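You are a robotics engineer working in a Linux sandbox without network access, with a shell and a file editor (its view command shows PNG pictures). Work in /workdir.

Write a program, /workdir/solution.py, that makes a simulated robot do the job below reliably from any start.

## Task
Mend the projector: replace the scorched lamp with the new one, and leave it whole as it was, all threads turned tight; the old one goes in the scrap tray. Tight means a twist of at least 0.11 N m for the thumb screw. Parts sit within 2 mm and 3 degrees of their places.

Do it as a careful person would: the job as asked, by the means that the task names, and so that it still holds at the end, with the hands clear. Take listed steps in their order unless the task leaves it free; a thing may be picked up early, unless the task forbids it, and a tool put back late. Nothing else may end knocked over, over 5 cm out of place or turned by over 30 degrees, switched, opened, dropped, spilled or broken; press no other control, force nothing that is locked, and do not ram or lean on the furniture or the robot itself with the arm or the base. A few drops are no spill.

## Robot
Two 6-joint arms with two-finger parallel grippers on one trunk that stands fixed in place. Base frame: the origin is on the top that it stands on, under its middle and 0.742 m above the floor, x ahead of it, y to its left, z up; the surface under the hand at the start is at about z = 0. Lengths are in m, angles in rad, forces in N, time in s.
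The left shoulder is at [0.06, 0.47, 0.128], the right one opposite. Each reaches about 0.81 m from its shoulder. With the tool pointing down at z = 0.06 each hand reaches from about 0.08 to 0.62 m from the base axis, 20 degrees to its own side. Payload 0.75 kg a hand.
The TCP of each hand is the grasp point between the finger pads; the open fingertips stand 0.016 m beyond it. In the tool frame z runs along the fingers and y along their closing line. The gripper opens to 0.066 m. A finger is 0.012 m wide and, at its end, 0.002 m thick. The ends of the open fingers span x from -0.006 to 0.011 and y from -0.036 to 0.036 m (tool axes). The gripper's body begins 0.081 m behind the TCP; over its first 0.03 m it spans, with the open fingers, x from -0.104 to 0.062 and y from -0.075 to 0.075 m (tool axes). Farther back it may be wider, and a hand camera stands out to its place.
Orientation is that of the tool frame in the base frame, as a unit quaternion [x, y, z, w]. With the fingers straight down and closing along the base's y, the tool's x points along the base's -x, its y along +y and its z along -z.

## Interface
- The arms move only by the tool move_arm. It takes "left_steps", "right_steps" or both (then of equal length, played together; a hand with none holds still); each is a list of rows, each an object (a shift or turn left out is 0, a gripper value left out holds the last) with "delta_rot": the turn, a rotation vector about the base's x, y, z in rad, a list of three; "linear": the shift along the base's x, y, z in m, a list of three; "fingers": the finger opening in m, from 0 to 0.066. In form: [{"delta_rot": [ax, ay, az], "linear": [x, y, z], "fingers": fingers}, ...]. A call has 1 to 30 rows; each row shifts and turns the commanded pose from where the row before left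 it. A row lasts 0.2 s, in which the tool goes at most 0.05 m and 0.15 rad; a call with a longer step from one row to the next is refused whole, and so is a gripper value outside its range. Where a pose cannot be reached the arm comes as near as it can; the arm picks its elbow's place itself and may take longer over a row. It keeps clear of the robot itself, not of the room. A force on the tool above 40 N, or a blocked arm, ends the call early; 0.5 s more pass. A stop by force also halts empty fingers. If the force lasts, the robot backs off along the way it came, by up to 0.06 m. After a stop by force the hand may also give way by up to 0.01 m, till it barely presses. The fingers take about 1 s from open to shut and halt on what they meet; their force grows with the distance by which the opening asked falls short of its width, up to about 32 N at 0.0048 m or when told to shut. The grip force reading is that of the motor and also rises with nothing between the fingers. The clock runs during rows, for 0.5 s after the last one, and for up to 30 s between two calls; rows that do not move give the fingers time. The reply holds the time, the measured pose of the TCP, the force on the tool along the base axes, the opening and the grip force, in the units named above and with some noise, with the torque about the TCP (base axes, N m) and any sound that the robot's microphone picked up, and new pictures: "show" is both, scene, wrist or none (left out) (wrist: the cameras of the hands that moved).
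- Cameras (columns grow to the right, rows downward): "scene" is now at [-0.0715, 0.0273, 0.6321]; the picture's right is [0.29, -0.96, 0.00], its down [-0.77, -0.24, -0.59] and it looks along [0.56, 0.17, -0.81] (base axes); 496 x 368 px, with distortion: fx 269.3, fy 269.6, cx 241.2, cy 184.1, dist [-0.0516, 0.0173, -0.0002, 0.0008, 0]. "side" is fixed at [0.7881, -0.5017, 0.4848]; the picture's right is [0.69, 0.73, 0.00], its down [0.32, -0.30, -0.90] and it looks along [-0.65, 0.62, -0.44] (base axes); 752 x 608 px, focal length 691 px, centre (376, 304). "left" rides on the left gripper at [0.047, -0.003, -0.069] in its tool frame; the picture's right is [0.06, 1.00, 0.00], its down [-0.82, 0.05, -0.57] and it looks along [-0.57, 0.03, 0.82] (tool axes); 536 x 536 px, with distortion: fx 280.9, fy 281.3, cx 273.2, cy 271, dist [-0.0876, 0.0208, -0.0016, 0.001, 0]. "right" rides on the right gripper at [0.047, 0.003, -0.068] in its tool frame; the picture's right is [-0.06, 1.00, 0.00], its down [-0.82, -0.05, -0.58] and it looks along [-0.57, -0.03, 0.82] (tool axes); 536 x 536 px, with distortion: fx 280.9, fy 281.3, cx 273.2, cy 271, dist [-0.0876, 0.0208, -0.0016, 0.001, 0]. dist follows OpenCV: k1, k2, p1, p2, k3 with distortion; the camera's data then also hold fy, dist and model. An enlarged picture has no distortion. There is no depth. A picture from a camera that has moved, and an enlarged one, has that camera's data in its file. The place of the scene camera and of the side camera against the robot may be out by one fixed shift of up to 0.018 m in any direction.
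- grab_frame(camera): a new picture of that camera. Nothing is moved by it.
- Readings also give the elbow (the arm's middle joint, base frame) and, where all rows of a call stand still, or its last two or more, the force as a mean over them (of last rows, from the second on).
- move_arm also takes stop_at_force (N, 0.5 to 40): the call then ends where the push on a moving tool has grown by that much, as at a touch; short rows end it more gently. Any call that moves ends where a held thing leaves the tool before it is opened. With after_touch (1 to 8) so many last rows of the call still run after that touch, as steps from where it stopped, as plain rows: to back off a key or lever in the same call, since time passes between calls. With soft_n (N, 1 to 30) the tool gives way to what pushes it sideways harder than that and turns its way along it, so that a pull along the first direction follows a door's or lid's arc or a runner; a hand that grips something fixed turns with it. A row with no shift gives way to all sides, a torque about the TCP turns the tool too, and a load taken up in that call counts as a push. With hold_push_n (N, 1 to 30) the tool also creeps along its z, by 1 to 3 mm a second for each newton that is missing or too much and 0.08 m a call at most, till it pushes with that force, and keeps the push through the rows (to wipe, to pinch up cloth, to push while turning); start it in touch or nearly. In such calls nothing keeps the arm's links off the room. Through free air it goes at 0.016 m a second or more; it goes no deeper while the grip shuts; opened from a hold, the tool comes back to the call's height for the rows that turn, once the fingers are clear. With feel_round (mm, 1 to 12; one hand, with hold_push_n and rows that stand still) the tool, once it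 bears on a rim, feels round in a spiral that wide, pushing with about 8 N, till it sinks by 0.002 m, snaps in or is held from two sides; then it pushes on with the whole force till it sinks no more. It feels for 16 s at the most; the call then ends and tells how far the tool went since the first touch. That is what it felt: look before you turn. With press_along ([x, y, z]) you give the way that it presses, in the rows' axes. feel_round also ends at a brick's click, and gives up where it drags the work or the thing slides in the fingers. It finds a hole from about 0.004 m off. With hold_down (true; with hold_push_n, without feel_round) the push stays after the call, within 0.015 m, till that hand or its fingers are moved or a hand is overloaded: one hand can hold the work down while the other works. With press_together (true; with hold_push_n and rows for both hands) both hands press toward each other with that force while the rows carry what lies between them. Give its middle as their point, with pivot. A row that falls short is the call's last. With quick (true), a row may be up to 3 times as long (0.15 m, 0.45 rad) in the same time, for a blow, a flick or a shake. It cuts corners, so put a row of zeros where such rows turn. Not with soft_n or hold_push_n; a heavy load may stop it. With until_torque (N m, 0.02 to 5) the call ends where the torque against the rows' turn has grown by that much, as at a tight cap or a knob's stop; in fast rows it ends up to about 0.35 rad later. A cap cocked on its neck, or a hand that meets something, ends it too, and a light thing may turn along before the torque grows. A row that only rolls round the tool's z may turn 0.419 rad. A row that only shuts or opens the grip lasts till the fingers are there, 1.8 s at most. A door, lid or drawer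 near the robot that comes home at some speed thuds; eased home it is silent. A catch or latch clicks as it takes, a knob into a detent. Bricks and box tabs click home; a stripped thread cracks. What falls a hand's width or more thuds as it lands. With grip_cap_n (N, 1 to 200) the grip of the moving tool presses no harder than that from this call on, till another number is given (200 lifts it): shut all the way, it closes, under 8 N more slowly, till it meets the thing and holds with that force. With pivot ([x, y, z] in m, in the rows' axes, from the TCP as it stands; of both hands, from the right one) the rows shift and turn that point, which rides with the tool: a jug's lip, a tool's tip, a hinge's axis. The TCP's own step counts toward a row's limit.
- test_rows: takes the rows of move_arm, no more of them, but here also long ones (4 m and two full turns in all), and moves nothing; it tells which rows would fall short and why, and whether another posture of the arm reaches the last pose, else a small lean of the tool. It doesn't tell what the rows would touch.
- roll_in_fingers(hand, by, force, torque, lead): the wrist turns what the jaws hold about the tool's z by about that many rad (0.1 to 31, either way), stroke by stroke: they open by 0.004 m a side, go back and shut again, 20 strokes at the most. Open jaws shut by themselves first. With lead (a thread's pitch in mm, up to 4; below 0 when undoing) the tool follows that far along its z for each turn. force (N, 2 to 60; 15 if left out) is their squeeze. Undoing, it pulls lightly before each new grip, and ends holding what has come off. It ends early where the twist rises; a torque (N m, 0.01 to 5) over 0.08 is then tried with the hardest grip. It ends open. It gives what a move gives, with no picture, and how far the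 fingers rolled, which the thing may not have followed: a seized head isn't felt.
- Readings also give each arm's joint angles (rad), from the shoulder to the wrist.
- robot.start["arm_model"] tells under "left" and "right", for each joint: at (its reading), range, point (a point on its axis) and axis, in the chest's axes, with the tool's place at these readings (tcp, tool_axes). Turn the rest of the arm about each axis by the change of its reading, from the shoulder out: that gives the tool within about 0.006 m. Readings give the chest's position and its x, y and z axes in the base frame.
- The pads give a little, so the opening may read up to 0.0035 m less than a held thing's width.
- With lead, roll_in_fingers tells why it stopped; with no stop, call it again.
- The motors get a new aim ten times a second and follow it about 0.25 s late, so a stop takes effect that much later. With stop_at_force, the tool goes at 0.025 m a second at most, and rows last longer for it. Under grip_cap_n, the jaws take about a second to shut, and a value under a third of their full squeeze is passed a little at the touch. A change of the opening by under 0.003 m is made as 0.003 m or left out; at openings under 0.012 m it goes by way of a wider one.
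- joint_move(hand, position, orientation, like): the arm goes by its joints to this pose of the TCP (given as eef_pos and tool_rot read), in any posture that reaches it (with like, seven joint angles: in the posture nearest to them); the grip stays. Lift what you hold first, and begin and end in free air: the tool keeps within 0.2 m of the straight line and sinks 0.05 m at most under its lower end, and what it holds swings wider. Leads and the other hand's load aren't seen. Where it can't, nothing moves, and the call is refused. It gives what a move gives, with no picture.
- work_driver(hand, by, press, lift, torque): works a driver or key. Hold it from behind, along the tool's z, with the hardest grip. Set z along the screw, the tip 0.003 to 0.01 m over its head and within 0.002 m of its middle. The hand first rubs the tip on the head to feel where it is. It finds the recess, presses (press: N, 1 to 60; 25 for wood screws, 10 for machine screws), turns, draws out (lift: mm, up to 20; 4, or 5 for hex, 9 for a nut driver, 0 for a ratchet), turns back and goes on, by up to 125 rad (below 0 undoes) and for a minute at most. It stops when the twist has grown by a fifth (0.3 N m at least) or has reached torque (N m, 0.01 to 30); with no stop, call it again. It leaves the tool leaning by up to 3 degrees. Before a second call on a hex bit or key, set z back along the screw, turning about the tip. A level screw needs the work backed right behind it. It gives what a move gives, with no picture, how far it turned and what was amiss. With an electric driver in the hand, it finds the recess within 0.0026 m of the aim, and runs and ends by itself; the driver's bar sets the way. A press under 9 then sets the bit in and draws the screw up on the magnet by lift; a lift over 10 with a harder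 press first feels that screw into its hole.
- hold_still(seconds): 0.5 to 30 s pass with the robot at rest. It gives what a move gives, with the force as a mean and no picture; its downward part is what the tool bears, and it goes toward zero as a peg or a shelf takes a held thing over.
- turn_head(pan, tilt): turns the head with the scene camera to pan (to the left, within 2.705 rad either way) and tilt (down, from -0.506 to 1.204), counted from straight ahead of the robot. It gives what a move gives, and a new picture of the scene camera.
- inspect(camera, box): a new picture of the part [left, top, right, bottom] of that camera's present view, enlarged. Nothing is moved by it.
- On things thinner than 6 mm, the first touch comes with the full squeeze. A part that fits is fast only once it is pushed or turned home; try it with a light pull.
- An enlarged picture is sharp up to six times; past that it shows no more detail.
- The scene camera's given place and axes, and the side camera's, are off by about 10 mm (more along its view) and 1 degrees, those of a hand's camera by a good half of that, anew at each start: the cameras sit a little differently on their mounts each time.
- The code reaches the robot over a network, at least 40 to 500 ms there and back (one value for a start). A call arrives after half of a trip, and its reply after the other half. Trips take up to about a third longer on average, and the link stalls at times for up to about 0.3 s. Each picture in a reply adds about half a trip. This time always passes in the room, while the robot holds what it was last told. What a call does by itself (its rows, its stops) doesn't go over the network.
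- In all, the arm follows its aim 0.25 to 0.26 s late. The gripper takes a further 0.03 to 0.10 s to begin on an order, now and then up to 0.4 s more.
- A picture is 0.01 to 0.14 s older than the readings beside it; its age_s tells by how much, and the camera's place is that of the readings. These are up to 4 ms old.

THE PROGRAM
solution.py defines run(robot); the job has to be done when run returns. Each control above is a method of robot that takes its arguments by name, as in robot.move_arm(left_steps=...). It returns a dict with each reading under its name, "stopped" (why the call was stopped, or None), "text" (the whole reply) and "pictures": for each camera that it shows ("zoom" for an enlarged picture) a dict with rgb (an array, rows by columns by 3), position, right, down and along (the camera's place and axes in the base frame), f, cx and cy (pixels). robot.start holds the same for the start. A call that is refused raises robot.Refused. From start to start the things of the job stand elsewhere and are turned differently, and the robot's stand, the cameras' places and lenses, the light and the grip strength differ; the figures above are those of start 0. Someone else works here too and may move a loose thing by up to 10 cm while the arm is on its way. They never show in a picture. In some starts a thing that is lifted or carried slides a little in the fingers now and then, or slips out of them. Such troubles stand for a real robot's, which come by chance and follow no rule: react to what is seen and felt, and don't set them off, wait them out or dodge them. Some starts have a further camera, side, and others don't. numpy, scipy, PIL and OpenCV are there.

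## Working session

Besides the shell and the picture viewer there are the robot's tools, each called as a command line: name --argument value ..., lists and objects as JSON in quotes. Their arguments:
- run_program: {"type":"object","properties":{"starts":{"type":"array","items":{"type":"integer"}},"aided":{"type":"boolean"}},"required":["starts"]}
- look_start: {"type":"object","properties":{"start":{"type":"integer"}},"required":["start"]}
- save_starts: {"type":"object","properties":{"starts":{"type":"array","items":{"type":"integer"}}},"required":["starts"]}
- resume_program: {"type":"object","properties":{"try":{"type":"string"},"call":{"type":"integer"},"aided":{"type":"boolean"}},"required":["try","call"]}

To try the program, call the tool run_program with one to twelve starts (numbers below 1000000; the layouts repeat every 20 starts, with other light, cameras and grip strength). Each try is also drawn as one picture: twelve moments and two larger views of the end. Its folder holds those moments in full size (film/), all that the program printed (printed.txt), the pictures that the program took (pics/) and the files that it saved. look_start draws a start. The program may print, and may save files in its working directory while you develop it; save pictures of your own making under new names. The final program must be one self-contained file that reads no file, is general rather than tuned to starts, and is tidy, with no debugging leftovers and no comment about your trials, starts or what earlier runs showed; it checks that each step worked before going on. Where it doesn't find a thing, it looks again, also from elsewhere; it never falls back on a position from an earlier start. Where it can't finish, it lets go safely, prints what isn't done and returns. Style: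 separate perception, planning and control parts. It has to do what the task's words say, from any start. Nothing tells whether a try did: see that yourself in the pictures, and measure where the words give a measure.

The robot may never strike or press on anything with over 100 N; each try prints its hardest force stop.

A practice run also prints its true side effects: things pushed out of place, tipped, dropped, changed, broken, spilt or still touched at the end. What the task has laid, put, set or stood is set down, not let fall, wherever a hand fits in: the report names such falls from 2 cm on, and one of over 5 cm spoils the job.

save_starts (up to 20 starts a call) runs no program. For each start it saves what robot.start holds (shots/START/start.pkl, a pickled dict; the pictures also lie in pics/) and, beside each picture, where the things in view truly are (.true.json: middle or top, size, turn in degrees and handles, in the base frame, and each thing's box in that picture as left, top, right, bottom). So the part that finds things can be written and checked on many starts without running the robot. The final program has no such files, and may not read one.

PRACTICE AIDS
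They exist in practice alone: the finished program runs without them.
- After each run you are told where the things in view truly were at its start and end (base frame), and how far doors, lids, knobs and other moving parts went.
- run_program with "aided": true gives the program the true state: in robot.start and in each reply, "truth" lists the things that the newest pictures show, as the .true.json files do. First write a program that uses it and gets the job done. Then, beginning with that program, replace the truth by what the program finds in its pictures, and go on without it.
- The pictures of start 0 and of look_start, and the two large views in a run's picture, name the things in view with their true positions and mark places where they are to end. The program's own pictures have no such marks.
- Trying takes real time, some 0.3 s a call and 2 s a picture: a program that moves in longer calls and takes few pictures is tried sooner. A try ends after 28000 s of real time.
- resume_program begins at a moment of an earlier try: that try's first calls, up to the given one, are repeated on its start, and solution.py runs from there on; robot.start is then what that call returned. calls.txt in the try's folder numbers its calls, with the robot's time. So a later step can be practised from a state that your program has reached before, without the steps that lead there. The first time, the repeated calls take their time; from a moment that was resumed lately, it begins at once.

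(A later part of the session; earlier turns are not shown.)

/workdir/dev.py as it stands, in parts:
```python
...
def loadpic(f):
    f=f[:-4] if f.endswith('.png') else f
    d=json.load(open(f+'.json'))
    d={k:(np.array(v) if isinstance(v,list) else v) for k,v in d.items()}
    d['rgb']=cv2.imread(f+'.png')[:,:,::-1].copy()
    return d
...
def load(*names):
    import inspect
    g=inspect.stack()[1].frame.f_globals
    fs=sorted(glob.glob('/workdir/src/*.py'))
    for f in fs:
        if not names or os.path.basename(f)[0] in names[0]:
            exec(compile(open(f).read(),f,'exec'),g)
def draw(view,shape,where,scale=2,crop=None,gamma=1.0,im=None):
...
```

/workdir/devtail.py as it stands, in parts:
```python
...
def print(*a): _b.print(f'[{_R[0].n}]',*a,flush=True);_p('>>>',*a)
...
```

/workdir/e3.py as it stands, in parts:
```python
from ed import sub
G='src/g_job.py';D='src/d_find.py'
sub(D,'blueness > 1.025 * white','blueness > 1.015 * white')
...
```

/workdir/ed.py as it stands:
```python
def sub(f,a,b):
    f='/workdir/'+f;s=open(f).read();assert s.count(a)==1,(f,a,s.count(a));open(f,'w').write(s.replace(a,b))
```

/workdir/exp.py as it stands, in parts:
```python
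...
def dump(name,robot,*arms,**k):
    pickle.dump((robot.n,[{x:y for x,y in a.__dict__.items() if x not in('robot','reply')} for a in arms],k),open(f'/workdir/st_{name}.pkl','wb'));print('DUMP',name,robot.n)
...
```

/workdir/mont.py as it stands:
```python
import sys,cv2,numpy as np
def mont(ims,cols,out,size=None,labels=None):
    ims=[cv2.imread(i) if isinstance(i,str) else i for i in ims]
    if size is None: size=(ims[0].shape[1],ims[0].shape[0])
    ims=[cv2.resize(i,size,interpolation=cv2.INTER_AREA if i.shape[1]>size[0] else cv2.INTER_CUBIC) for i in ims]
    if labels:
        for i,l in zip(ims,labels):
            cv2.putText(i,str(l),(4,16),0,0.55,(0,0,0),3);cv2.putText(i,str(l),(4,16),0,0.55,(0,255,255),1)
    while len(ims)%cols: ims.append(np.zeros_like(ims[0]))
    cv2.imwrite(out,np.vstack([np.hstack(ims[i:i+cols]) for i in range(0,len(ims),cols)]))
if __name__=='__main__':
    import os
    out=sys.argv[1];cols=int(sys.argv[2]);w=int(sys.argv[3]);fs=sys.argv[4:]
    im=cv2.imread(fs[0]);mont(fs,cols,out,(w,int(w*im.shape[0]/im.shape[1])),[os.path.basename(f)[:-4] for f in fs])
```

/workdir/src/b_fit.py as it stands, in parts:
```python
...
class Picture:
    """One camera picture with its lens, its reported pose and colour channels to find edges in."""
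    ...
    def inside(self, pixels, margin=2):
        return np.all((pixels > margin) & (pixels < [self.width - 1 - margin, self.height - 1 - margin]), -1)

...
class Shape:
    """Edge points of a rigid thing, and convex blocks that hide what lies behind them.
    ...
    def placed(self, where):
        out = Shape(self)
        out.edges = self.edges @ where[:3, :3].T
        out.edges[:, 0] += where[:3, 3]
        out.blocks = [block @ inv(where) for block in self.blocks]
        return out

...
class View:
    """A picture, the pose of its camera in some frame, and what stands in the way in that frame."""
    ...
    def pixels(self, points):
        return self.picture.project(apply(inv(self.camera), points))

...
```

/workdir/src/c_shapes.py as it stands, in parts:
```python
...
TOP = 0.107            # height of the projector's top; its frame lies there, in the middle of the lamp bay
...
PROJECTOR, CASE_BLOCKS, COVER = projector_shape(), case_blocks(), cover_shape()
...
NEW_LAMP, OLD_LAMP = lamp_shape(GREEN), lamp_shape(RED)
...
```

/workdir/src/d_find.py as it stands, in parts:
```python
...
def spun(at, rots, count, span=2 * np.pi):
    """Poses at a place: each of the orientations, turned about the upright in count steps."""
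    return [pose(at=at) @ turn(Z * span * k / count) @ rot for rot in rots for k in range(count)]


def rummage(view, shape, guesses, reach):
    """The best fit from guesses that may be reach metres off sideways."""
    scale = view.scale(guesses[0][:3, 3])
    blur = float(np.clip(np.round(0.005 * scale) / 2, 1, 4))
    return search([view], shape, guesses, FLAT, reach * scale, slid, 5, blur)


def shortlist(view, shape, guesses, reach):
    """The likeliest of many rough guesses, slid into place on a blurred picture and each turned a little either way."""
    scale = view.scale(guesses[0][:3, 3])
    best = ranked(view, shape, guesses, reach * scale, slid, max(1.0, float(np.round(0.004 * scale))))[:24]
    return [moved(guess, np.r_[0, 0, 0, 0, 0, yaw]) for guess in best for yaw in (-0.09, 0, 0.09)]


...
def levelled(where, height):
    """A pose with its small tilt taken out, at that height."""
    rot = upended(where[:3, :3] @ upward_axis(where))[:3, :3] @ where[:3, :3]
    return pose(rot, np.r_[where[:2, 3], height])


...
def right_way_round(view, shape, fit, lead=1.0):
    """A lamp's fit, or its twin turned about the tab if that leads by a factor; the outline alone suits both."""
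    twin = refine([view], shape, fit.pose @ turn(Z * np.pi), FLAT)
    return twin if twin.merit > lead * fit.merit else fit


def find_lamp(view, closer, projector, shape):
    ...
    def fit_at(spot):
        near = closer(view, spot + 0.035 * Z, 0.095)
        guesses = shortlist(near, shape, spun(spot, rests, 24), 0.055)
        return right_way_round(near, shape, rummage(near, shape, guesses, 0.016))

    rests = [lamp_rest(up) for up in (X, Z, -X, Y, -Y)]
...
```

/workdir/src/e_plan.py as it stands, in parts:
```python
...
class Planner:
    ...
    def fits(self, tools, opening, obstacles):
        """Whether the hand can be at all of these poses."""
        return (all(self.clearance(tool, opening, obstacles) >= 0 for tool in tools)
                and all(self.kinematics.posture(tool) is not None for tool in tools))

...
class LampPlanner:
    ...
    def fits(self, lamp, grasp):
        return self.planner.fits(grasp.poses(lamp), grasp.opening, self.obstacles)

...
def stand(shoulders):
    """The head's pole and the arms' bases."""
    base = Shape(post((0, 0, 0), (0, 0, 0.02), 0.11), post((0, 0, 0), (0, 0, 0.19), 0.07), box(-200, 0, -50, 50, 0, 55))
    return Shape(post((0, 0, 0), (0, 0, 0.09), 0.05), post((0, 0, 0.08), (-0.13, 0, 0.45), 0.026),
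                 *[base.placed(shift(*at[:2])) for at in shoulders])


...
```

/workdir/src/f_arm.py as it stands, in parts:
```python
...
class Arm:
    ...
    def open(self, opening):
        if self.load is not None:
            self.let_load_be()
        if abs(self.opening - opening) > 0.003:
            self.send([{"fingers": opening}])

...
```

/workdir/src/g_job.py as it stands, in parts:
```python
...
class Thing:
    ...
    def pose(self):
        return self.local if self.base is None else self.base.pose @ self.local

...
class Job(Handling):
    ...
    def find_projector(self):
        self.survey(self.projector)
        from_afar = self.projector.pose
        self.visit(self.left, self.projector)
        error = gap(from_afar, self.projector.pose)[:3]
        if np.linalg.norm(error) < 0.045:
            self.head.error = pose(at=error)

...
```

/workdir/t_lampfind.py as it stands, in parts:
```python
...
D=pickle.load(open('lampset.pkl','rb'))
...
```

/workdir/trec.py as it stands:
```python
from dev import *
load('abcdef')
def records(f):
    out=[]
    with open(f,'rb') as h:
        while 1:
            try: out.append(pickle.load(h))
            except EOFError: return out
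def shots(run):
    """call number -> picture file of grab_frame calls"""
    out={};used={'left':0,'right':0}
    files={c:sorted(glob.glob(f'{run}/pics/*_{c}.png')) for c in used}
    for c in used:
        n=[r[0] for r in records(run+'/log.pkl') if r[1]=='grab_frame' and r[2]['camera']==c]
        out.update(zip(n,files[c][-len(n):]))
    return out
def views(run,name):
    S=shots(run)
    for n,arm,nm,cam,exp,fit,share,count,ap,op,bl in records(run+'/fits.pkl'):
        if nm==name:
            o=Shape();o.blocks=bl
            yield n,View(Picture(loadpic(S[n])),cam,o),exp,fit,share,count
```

View /tmp/m.png

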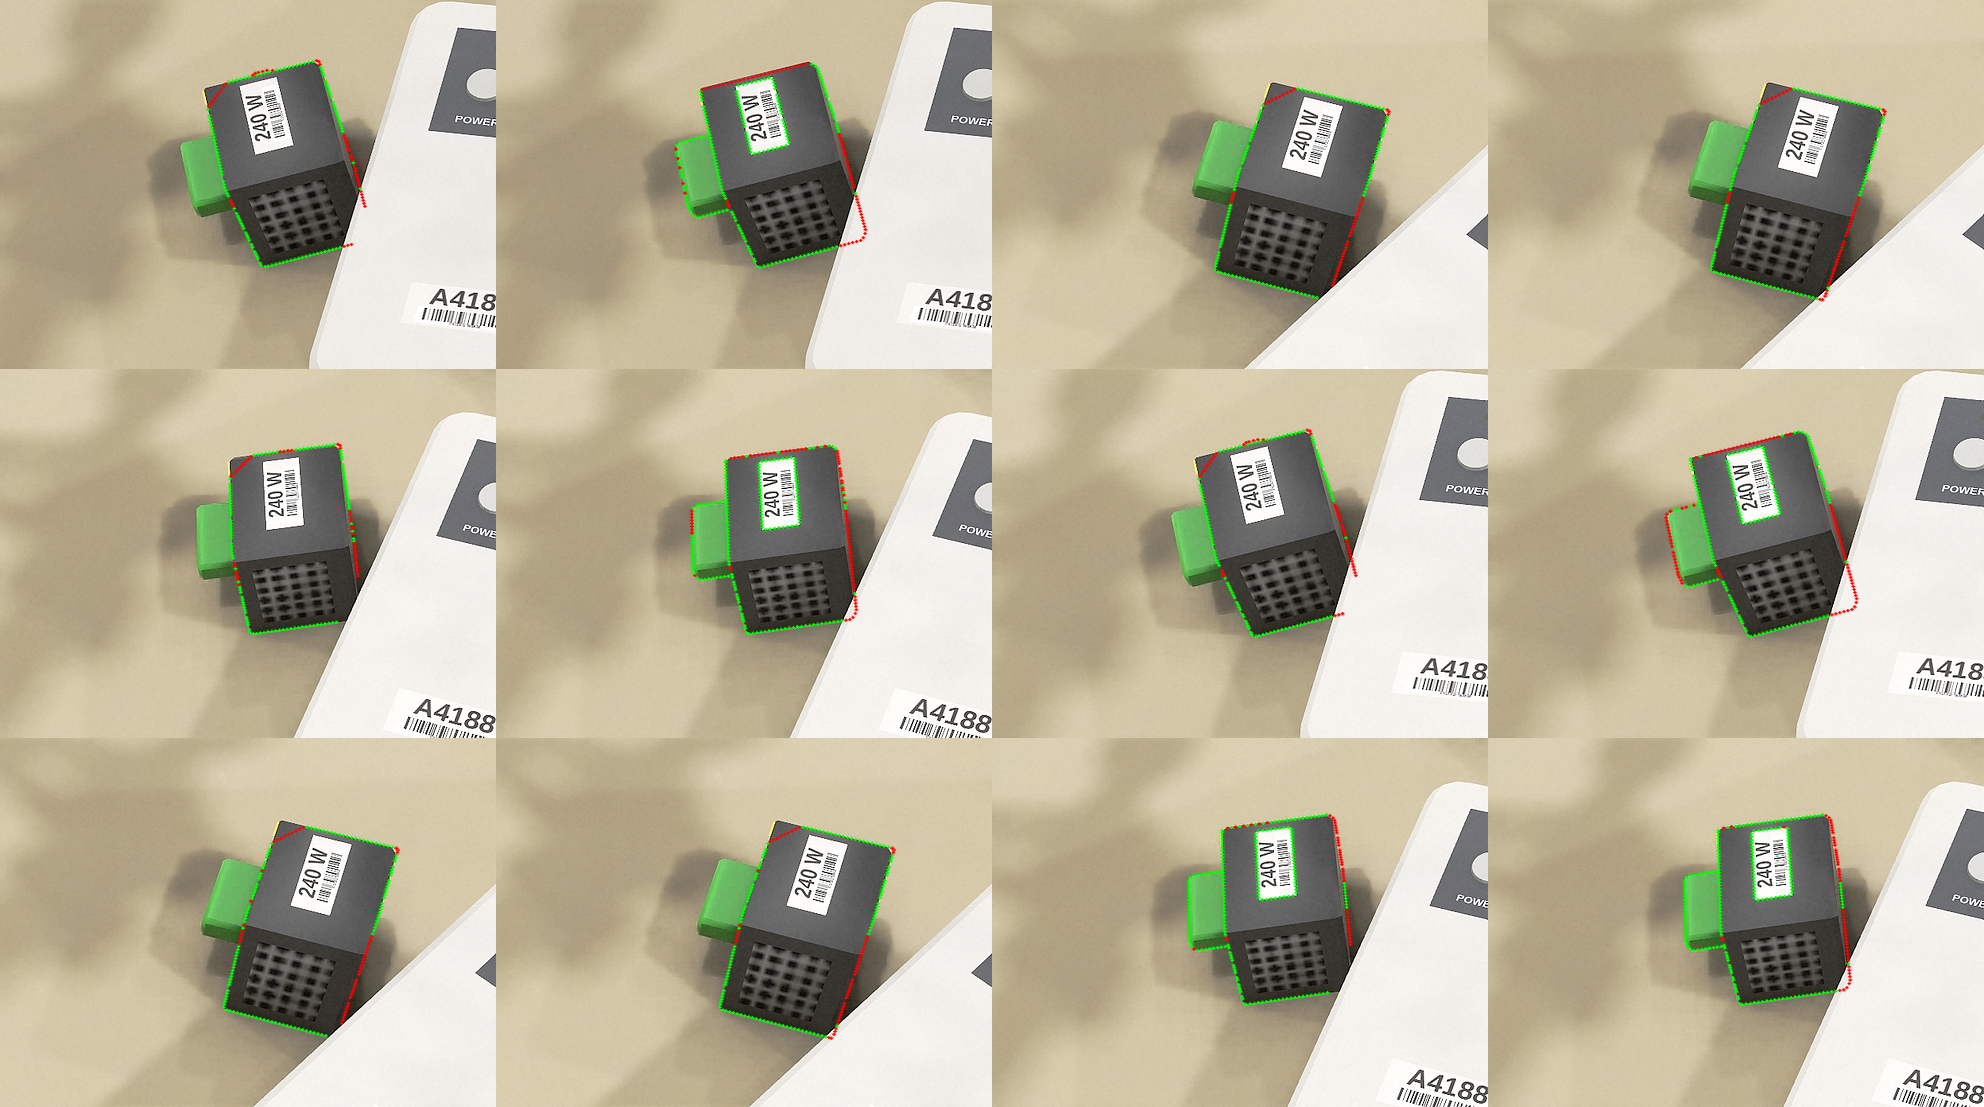

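```bash
cd /workdir && ls *.py | tr '\n' ' '; ls runs | sed 's/_.*//' | uniq -c | tr '\n' ' '; grep -l "detect new lamp True" runs/*/dev.txt | wc -l; sed -n 1,112p src/c_shapes.py
```

```text
ana1.py ana2.py build.py dev.py devtail.py e1.py e2.py e3.py e_ramp.py e_self.py ed.py exp.py fitbay.py fitfing.py fitlamp.py fitproj.py h_dith.py h_drop.py h_drop2.py h_drop3.py h_entry.py h_entry2.py h_free.py h_light.py h_pull.py h_self.py h_tap.py h_tight.py mdl.py mk_exp.py mont.py solution.py t149.py t160.py t18.py t_78.py t_all.py t_bay.py t_col.py t_cov.py t_foot.py t_lampfind.py t_lampset.py t_lampshow.py t_pop.py t_rum.py t_self.py t_self2.py t_show.py t_slip.py t_spots.py t_tips.py t_tray.py t_weak.py t_weak2.py tbias.py tcmd.py tcov.py tdrops.py tdyn.py tentry.py tentry2.py tfind.py tl1.py tl2.py tlabel.py tlabel2.py tlamp.py tlead.py tloc.py tlog.py tmask.py tmc.py tplan.py trec.py tscrew.py tseq.py x_eject.py xv.py       1 002       1 003       2 004       1 005       1 006       1 007       1 008       1 009       1 010       1 011       1 012       1 013       1 014       1 015       1 016       1 017       1 018       1 019       1 020       1 021       1 022       1 023       1 024       2 025       1 026       1 027       1 028       3 029       2 030       1 031       4 032       8 033       1 034       1 035       1 036       1 037       1 038       1 039       1 040       1 041       1 042      12 043       1 044       1 045       1 046      12 047       1 048       1 051      12 052      12 053       1 054       1 055       1 056      12 057      12 058       1 059       1 060      12 061       1 062       1 063       1 064       1 065 100


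# ----------------------------------------------------------------------------------------------
# Perception: the shapes of the fingers and of the job's things
# ----------------------------------------------------------------------------------------------

TOP = 0.107            # height of the projector's top; its frame lies there, in the middle of the lamp bay
TRAY_FLOOR = 0.004
LAMP_HOME = -0.025     # a seated lamp's top against the projector's top
LIP = 0.003            # the cover's lip stands this far below its plate
SCREW_Y = 0.056        # the screws sit this far to either side of the bay's middle
SCREW_HOME = 0.021     # height of a screw's top over the cover's underside when it sits right down
SCREW_HANG = 0.010     # how far its tip then stands out below the cover
SCREW_HEAD = 0.0215    # its head's width
SCREW_NECK = 0.023     # a screw's frame lies on its axis, this far below its top
CASE = (-70, 140, -93, 197)                            # the projector's outline, mm
LAMP_BOX = np.array([[-29.6, -38.8, -56], [29.6, 38.8, 0]]) * MM


def box(x0, x1, y0, y1, z0, z1):
    return block(np.r_[rectangle(x0, x1, y0, y1, z0), rectangle(x0, x1, y0, y1, z1)])


def finger_edges(opening):
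    """The straight edges of both fingers that the hand's camera sees, in the tool frame."""
    parts, faces = [], (unit([1, 0, -1]), np.zeros(3))
    for s in (-1, 1):
        near, far, root, ridge, shoulder = [
            (x, s * (opening / 2 / MM + y), z) for x, y, z in
            [(6.75, 0.1, 16), (-1.75, 0, 15.8), (-25.3, 6.54, -48), (8.44, 2.7, 14), (15.2, 17.56, -20)]]
        parts += [line(near, far, Z, STARK, faces, 0.5, 1.0), line(far, root, -X - s * Y, STARK, faces, 1.5, 1.5),
                  line(ridge, shoulder, X + s * Y + Z, STARK, faces, 1.0)]
    return Shape(*parts)


def gripper_blocks(opening):
    """What the gripper hides from its own camera, in the tool frame."""
    blade = [(-3, -1, 17), (9.5, -1, 17), (9.5, 3.5, 17), (-3, 3.5, 17),
             (-32, 6, -60), (24, 5, -60), (24, 37, -60), (-32, 37, -60)]
    knuckle = [(x, y, z) for x, z in [(20, -38), (27, -50), (27, -75), (-30, -75)] for y in (4, 42)]
    return Shape(box(-104, 25, -80, 80, -100, -75),
                 *[block([(x, s * (opening / 2 / MM + y), z) for x, y, z in corners])
                   for s in (-1, 1) for corners in (blade, knuckle)])


def projector_shape():
    """The projector's top: its warning label, its key panel and its rounded rim."""
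    return Shape(
        patch(rectangle(53.1, 86.9, -54.9, 54.9, 0), BLUE, False, trim=1),
        patch(rectangle(60.1, 119.8, 74.1, 173.6, 0), BLUE, False, trim=1),
        *[patch(circle(88.1, 122.6 + k * 30.7, 1.3, 8.8, 12), BLUE, True, 4) for k in (-1, 0, 1)],
        solid([rectangle(*CASE, -3.5, 15), rectangle(-66.5, 136.5, -89.5, 193.5, 0, 11.5)], BLUE, True, 5))


def lettering_shape():
    """Straight edges of the warning label's big letters; each runs with the yellow to its left."""
    edges = [(75.6, 33.93, 82.5, 33.93), (82.5, 32.32, 77, 32.32), (75.35, 28.6, 75.35, 33.7), (81.5, 22.68, 75.8, 20.61),
             (75.6, 19.22, 82.5, 19.22), (82.5, 11.68, 75.6, 11.68), (82.8, 9.8, 82.8, 6), (77.8, 8.65, 75.6, 8.65),
             (75.3, -7.9, 75.3, -3), (80.5, -20.33, 77.5, -20.33), (75.8, -25.68, 81.5, -24.17), (81.5, -33.93, 75.8, -32.39)]
    return Shape(*[line((x0, y0, 0), (x1, y1, 0), (y0 - y1, x1 - x0, 0), LIGHT, step=1.5) for x0, y0, x1, y1 in edges])


def bay_shape():
    """What the cover hides: the bay's rim and the two brass inserts."""
    rim = rectangle(-30.75, 30.75, -40, 40, 0)
    return Shape(*[line(a, b, Z - unit(np.cross(Z, b - a)), BLUE, (Z, unit(np.cross(Z, b - a))), 2, 4)
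                   for a, b in zip(rim, np.roll(rim, -1, 0))],
                 *[patch(circle(0, s * SCREW_Y / MM, 0.1, 5, 12), BLUE, False) for s in (-1, 1)])


def case_blocks():
    """The projector's body round its bay."""
    x0, x1, y0, y1 = CASE
    return Shape(*[box(*part, -TOP / MM, 0) for part in
                   [(x0, -31, y0, y1), (31, x1, y0, y1), (x0, x1, 40, y1), (x0, x1, y0, -40)]])


def cover_shape():
    """The lamp cover; its frame lies in the middle of the plate's underside."""
    return Shape(
        solid([rectangle(-42, 42, -69.05, 69.05, z, 6.1) for z in (0.1, 2.74)], WARM, False),
        *[patch(rectangle(x - 1.2, x + 1.2, -35, 35, 3.8), LIGHT, False, 4) for x in (-30, -24, -18, 18, 24, 30)],
        box(-6.5, 6.5, -18.5, 18.5, 4, 20.5))


def lamp_marks(tab_channel):
    """A lamp's tab and the marks beside it; its frame lies at the foot of the tab, x away from the lens."""
    tab = [rectangle(-5.9, 5.9, -20.7, 20.7, z, 1.8, 1) for z in (0, 19.3)] + [rectangle(-4, 4, -19, 19, 21.1, 0.7, 1)]
    return Shape(solid(tab, tab_channel, True, 2, skip_foot=True),
                 patch(rectangle(-27.2, -10.2, -28.75, 28.75, 0.1), LIGHT, True, 2, 0.5),
                 patch(rectangle(11, 27, -33.7, 10, 0.1), BLUE, True, 2, 0.5),
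                 patch([(29.7, 16, 0.3), (29.7, 25.3, 0.3), (17.1, 37.9, 0.3), (7.8, 37.9, 0.3)], YELLOW, True, 2, 0.3))


def lamp_shape(tab_channel):
    def ring(z, inset):
        x, y, cut = 29.6 - inset, 38.8 - inset, 13.6 - 0.586 * inset
        return [(x, y - cut, z), (x - cut, y, z), (-x, y, z), (-x, -y, z), (x, -y, z)]

    label = [(29.7, -21.9, -34.5), (29.7, 21.9, -34.5), (29.7, 21.9, -16.5), (29.7, -21.9, -16.5)]
    return Shape(solid([ring(-55.6, 2.6), ring(-52.8, 0), ring(0, 0)], LIGHT, False), lamp_marks(tab_channel),
                 patch(label, STARK, True, 2, 0.5))


PROJECTOR, CASE_BLOCKS, COVER = projector_shape(), case_blocks(), cover_shape()
PROJECTOR_CLOSE_UP = Shape(PROJECTOR, lettering_shape(), bay_shape())
SCREW = solid([circle(0, 0, SCREW_NECK / MM - z, 11.15) for z in (13.1, 2.4)], LIGHT, False)
NEW_LAMP, OLD_LAMP = lamp_shape(GREEN), lamp_shape(RED)
LAMP_FOOT = box(-33, 33, -42, 42, -60, -40)
TRAY = solid([rectangle(-70, 70, -85, 85, z) for z in (0, 28)], RED, True, 4)
TRAY_WALLS = Shape(*[box(*part, 0, 28) for part in
                     [(-70, -67, -85, 85), (67, 70, -85, 85), (-70, 70, -85, -82), (-70, 70, 82, 85)]])
```

```bash
cd /workdir && cat t_lampset.py t_lampfind.py; cat tfind.py | head -60
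```

```text
# data set: (kind, file, camera, blocks, projector, shape name, true pose or None)
from trec import *
out=[];rng=np.random.default_rng(0)
for run in sorted(glob.glob('runs/05[23]_*')):
    S=shots(run);F=records(run+'/fits.pkl');P=None;seen=set()
    for n,arm,nm,cam,exp,fit,share,count,ap,op,bl in F:
        if nm=='projector' and (count>200 or P is None): P=levelled(fit,TOP)
        if nm.endswith('lamp') and share>.5 and np.linalg.norm(ap[:3,3]-fit[:3,3])>.095 and fit[2,3]<.1: out.append(('bay' if fit[2,3]>.07 else 'hand',S[n],cam,bl,P,nm,fit))
        elif nm=='old lamp' and fit[2,3]<.07 and op>.02: out.append(('tray',S[n],cam,bl,P,nm,fit))
        elif nm in('cover','tray','projector') and n not in seen and rng.random()<.022 and P is not None:
            seen.add(n);out.append(('neg',S[n],cam,bl+CASE_BLOCKS.placed(P).blocks+(COVER.placed(fit).blocks if nm=='cover' else []),P,rng.choice(['new lamp','old lamp']),None))
        elif nm.endswith('lamp') and share<.4 and run[-2:] in('77','78') and n!=276: out.append(('neg',S[n],cam,bl,P,nm,None))
    # head
    st=sorted(glob.glob(run+'/pics/*_zoom.png'));first=[f for f in F if f[2]=='new lamp'][0];P0=levelled([f for f in F if f[2]=='projector'][0][5],TOP)
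    sc=[f for f in sorted(glob.glob(run+'/pics/*_scene.png')) if f<st[0]][-1]
    pic=Picture(loadpic(sc));p=find_projector(View(pic,pic.reported));err=pose(at=P0[:3,3]-p[:3,3])
    bl=Shape(stand([np.array([.06,.47,.128]),np.array([.06,-.47,.128])]),CASE_BLOCKS.placed(P0),COVER.placed(P0)).blocks
    out.append(('head',(sc,st[0]),err,bl,P0,'new lamp',first[5]))
pickle.dump(out,open('lampset.pkl','wb'))
import collections;print(collections.Counter(o[0] for o in out))
from dev import *
import time
load('abcdef')
cv2.setNumThreads(1)
D=pickle.load(open('lampset.pkl','rb'))
_rw=right_way_round;LOG=[]
def right_way_round(v,s,f,lead=1.0):
    r=_rw(v,s,f,lead);LOG.append((v,r));return r
def one(i):
    kind,f,cam,bl,P,nm,true=D[i];o=Shape();o.blocks=bl;del LOG[:]
    if kind=='head':
        pic,z=Picture(loadpic(f[0])),Picture(loadpic(f[1]));v=View(pic,cam@pic.reported,o);zv=View(z,cam@z.reported,o)
        closer=lambda v,p,r:zv if z.inside(zv.pixels(p),60) else v
    else: v=View(Picture(loadpic(f)),cam,o);closer=lambda v,*a:v
    t=time.process_time();w=find_lamp(v,closer,P,NEW_LAMP if nm=='new lamp' else OLD_LAMP);t=time.process_time()-t
    ok=lambda w:true is not None and (np.linalg.norm(gap(true,w)[:3])<.045 and np.linalg.norm(gap(true,w)[3:])<.25 or kind=='head' and 'start78' in f[0] and w[0,3]<0 and w[2,0]>.9)
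    return i,kind,'none' if w is None else 'ok' if ok(w) else 'WRONG',t,[(ok(r.pose),r.share,r.count,r.firmness,r.pose) for _,r in LOG]
if __name__=='__main__':
    from multiprocessing import Pool
    import collections
    R=Pool(2).map(one,[i for i in range(len(D)) if len(sys.argv)<2 or D[i][0] in sys.argv[1]],1);pickle.dump(R,open('lampres.pkl','wb'))
    print(sorted(collections.Counter((r[1],r[2]) for r in R).items()),'cpu',np.percentile([r[3] for r in R],[50,100]))
    for k in('head','hand','bay','tray'):
        a=np.array([x[1:4] for r in R if r[1]==k for x in r[4] if x[0]])
        if len(a): print('true',k,np.percentile(a,[0,5,50],axis=0).T.round(2).tolist())
    a=np.array([x[1:4] for r in R for x in r[4] if not x[0] and x[1]>=.45 and x[2]>=35]);print('false',len(a),np.percentile(a,[50,95,100],axis=0).T.round(2).tolist())
    print([(r[0],r[1],r[2]) for r in R if (r[2]=='none')!=(r[1]=='neg') or r[2]=='WRONG'][:40])
from dev import *
import time
load('abcd')
for k in range(20):
    s=pickle.load(open(f'shots/{k}/start.pkl','rb'))
    T={}
    for f in glob.glob(f'shots/{k}/pics/*.true.json'):
        for t in (lambda d:d if isinstance(d,list) else d['things'])(json.load(open(f))): T[t['name']]=t
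    p=Picture(s['pictures']['scene']);v=View(p,p.reported);t0=time.time()
    f=find_projector(v);c=T['lamp cover']['centre'];P=shift(c[0],c[1],TOP)
    if f is None: print(k,'no projector',peaks(v,TOP,is_yellow,.05,.15));continue
    g=gap(P,f.pose);v=View(p,P@inv(f.pose)@p.reported,CASE_BLOCKS.placed(P));t1=time.time()
    tr=find_tray(v);t2=time.time()
    pk=peaks(v,.035,is_dark,.07,.15);l=np.array(T['new lamp']['centre']);d=[np.hypot(*(q-l)[:2]) for q in pk]
    print(k,round(f.share,2),(g[:3]*1e3).round(),np.degrees(g[3:]).round(1),round(t1-t0,1),'tray',tr and (round(tr.share,2),((tr.pose[:3,3]-T['scrap tray']['centre'])*1e3).round()),round(t2-t1,1),'lamp',len(pk),np.argmin(d),round(min(d),3))
```

```bash
cd /workdir && cp -r src old/src_ctx11 && cat > t_lampset2.py <<'E'
from trec import *
out=[o for o in pickle.load(open('lampset.pkl','rb'))]
import shutil,os
if not os.path.exists('lampset0.pkl'): shutil.copy('lampset.pkl','lampset0.pkl')
out=pickle.load(open('lampset0.pkl','rb'))
for run in sorted(glob.glob('runs/04[37]_*')+glob.glob('runs/05[78]_*')+glob.glob('runs/061_*')):
    F=records(run+'/fits.pkl')
    st=sorted(glob.glob(run+'/pics/*_zoom.png'))
    if not st: continue
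    first=[f for f in F if f[2]=='new lamp'][0];P0=levelled([f for f in F if f[2]=='projector'][0][5],TOP)
    if first[6]<.5: print('skip',run);continue
    sc=[f for f in sorted(glob.glob(run+'/pics/*_scene.png')) if f<st[0]][-1]
    pic=Picture(loadpic(sc));p=find_projector(View(pic,pic.reported));err=pose(at=P0[:3,3]-p[:3,3])
    bl=Shape(stand([np.array([.06,.47,.128]),np.array([.06,-.47,.128])]),CASE_BLOCKS.placed(P0),COVER.placed(P0)).blocks
    pairs=[]
    for z in st[:3]:
        zp=Picture(loadpic(z));zv=View(zp,err@zp.reported)
        if zp.inside(zv.pixels(first[5][:3,3]),60): pairs=[(sc,z)];break
    if run.endswith('149'): pairs=[(f'{run}/pics/{a}_scene.png',f'{run}/pics/{b}_zoom.png') for a,b in [('010','012'),('021','023'),('044','046'),('054','056'),('064','066'),('085','087')]]
    for pr in pairs: out.append(('head',pr,err,bl,P0,'new lamp',first[5]))
pickle.dump(out,open('lampset.pkl','wb'))
import collections;print(collections.Counter(o[0] for o in out))
E
python3 t_lampset2.py && time python3 t_lampfind.py head
```

```text
Counter({'hand': 87, 'head': 62, 'neg': 61, 'bay': 22, 'tray': 22})
[(('head', 'none'), 4), (('head', 'ok'), 58)] cpu [1.9612 9.5624]
true head [[0.68, 0.74, 0.82], [171.1, 186.99, 258.88], [0.32, 0.34, 0.58]]
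false 25 [[0.6, 0.76, 0.81], [79.69, 132.59, 135.46], [0.26, 0.38, 0.47]]
[(160, 'head', 'none'), (217, 'head', 'none'), (247, 'head', 'none'), (250, 'head', 'none')]
real	1m21.233s
user	2m36.555s
sys	0m1.721s
```

```bash
cd /workdir && cp lampres.pkl lampres_base_head.pkl && python3 - <<'E'
from ed import sub
sub('src/d_find.py','''        guesses = shortlist(near, shape, spun(spot, rests, 24), 0.055)
        return right_way_round(near, shape, rummage(near, shape, guesses, 0.016))
''','''        fits = [rummage(near, shape, shortlist(near, shape, spun(spot, [rest], 24), 0.055), 0.016) for rest in rests]
        return right_way_round(near, shape, max(fits, key=lambda fit: fit.merit))
''')
sub('src/d_find.py','))))[:24]','))))[:8]')
E
grep -n "shortlist\|spun(" src/*.py; time python3 t_lampfind.py head
```

```text
src/d_find.py:58:def spun(at, rots, count, span=2 * np.pi):
src/d_find.py:70:def shortlist(view, shape, guesses, reach):
src/d_find.py:118:    return [hole @ shift(z=z) for z in (-0.0047, 0, 0.0053)] + [hole @ rest for rest in spun((0, 0, 0), tipped, 16)]
src/d_find.py:152:    fit = best_of((rummage(view, PROJECTOR, spun(spot, [shift(-0.07)], 48), 0.02)
src/d_find.py:159:    fit = best_of((rummage(view, TRAY, spun(spot * [1, 1, 0], [np.eye(4)], 18, np.pi), 0.05)
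src/d_find.py:169:    fit = best_of((rummage(closer(view, spot, 0.11), COVER, spun(spot + LIP * Z, [np.eye(4)], 24, np.pi), 0.04)
src/d_find.py:187:        fits = [rummage(near, shape, shortlist(near, shape, spun(spot, [rest], 24), 0.055), 0.016) for rest in rests]
src/e_plan.py:292:        poses = [place for spot in spots for place in spun(spot, [lamp_rest(up)], 12)]
[(('head', 'ok'), 62)] cpu [ 2.4828 10.1706]
true head [[0.71, 0.74, 0.82], [178.94, 188.24, 254.07], [0.29, 0.36, 0.57]]
false 11 [[0.57, 0.78, 0.81], [97.27, 137.67, 145.38], [0.31, 0.42, 0.47]]
[]
real	1m29.879s
user	2m51.324s
sys	0m2.127s
```

```bash
cd /workdir && time python3 t_lampfind.py hand,bay,tray,neg
```

```text
[(('bay', 'WRONG'), 2), (('bay', 'none'), 20), (('hand', 'none'), 1), (('hand', 'ok'), 86), (('neg', 'WRONG'), 1), (('neg', 'none'), 60), (('tray', 'none'), 1), (('tray', 'ok'), 21)] cpu [ 2.9884 12.3394]
true hand [[0.66, 0.72, 0.87], [166.85, 202.11, 279.92], [0.33, 0.43, 0.64]]
true tray [[0.74, 0.76, 0.8], [246.33, 254.41, 264.41], [0.4, 0.41, 0.49]]
false 251 [[0.62, 0.95, 1.0], [70.0, 124.17, 178.07], [0.18, 0.75, 1.0]]
[(5, 'bay', 'none'), (13, 'bay', 'none'), (22, 'bay', 'none'), (30, 'bay', 'WRONG'), (39, 'bay', 'none'), (48, 'bay', 'none'), (56, 'bay', 'none'), (64, 'bay', 'none'), (73, 'bay', 'none'), (83, 'bay', 'none'), (93, 'bay', 'none'), (100, 'hand', 'none'), (102, 'bay', 'none'), (113, 'bay', 'none'), (125, 'bay', 'none'), (133, 'bay', 'none'), (145, 'bay', 'none'), (155, 'bay', 'none'), (156, 'tray', 'none'), (164, 'bay', 'none'), (172, 'bay', 'none'), (184, 'bay', 'none'), (194, 'bay', 'WRONG'), (209, 'bay', 'none'), (211, 'neg', 'WRONG')]
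real	6m57.069s
user	13m19.570s
sys	0m16.832s
```

```bash
cd /workdir && cat t_lampshow.py; python3 - <<'E'
import pickle,numpy as np
R=pickle.load(open('lampres.pkl','rb'));D=pickle.load(open('lampset.pkl','rb'))
for r in R:
    if r[0] in (30,194,211,100,156): print(r[:3],D[r[0]][1],D[r[0]][5],[(x[0],round(x[1],2),int(x[2]),round(x[3],2),x[4][:3,3].round(2).tolist()) for x in r[4] if x[2]>100])
a=np.array([x[1:4] for r in R if r[1]!='bay' for x in r[4] if not x[0] and x[1]>=.45 and x[2]>=120]);print(a.round(2))
E
```

```text
from t_lampfind import *
ims=[]
for i in map(int,sys.argv[1:]):
    kind,f,cam,bl,P,nm,true=D[i];o=Shape();o.blocks=bl;v=View(Picture(loadpic(f)),cam,o);sh=NEW_LAMP if nm=='new lamp' else OLD_LAMP
    r=one(i);im=None
    for x in r[4][:1]: im=draw(v,sh,x[4],1,im=im)
    if im is None: im=v.picture.rgb[:,:,::-1].astype('u1').copy()
    for s in spots_on_supports(v,P,.035,is_dark,.07): cv2.circle(im,tuple(v.pixels(s+.035*Z).astype(int).tolist()),7,(255,0,255),-1)
    ims.append(cv2.resize(im,(300,300),interpolation=cv2.INTER_AREA))
cv2.imwrite('v/m.png',np.vstack([np.hstack(ims[k:k+4]) for k in range(0,len(ims),4)]))
(30, 'bay', 'WRONG') runs/052_start62/pics/275_right.png old lamp [(False, np.float64(0.68), 178, np.float64(0.34), [0.39, 0.56, 0.06])]
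(100, 'hand', 'none') runs/052_start72/pics/017_left.png new lamp [(False, np.float64(0.32), 104, np.float64(0.06), [0.21, 0.36, 0.05]), (False, np.float64(0.7), 107, np.float64(0.37), [0.72, -0.04, 0.03])]
(156, 'tray', 'none') runs/053_start77/pics/319_right.png old lamp [(False, np.float64(0.36), 119, np.float64(0.02), [0.46, 0.05, 0.06])]
(194, 'bay', 'WRONG') runs/053_start82/pics/301_right.png old lamp [(False, np.float64(0.82), 166, np.float64(0.55), [0.39, 0.56, 0.05])]
(211, 'neg', 'WRONG') runs/053_start84/pics/328_right.png old lamp [(False, np.float64(0.8), 154, np.float64(0.73), [0.87, 7.14, 0.15])]
[[7.2000e-01 1.2986e+02 2.3000e-01]
 [6.7000e-01 1.2037e+02 2.4000e-01]
 [6.8000e-01 1.2199e+02 2.6000e-01]
 [7.4000e-01 1.3419e+02 2.9000e-01]
 [6.8000e-01 1.2227e+02 1.8000e-01]
 [6.6000e-01 1.2033e+02 1.4000e-01]
 [6.7000e-01 1.3773e+02 1.3000e-01]
 [4.6000e-01 1.3237e+02 2.3000e-01]
 [6.8000e-01 1.2338e+02 4.1000e-01]
 [7.0000e-01 1.2496e+02 2.1000e-01]
 [7.1000e-01 1.2776e+02 2.2000e-01]
 [5.6000e-01 1.2584e+02 1.3000e-01]
 [7.1000e-01 1.2616e+02 2.2000e-01]
 [8.0000e-01 1.5464e+02 7.3000e-01]]
```

```bash
cd /workdir && cat > /tmp/show.py <<'E'
import sys;sys.path.insert(0,'/workdir')
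from t_lampfind import *
R={r[0]:r for r in pickle.load(open('lampres.pkl','rb'))}
ims=[]
for i in (30,194,211,100,156):
    kind,f,cam,bl,P,nm,true=D[i];o=Shape();o.blocks=bl;v=View(Picture(loadpic(f)),cam,o);sh=NEW_LAMP if nm=='new lamp' else OLD_LAMP
    x=max(R[i][4],key=lambda x:x[2]);ims.append(draw(v,sh,x[4],1))
from mont import mont
mont(ims,3,'/tmp/m.png')
E
python3 /tmp/show.py
```

```text
(no output)
```

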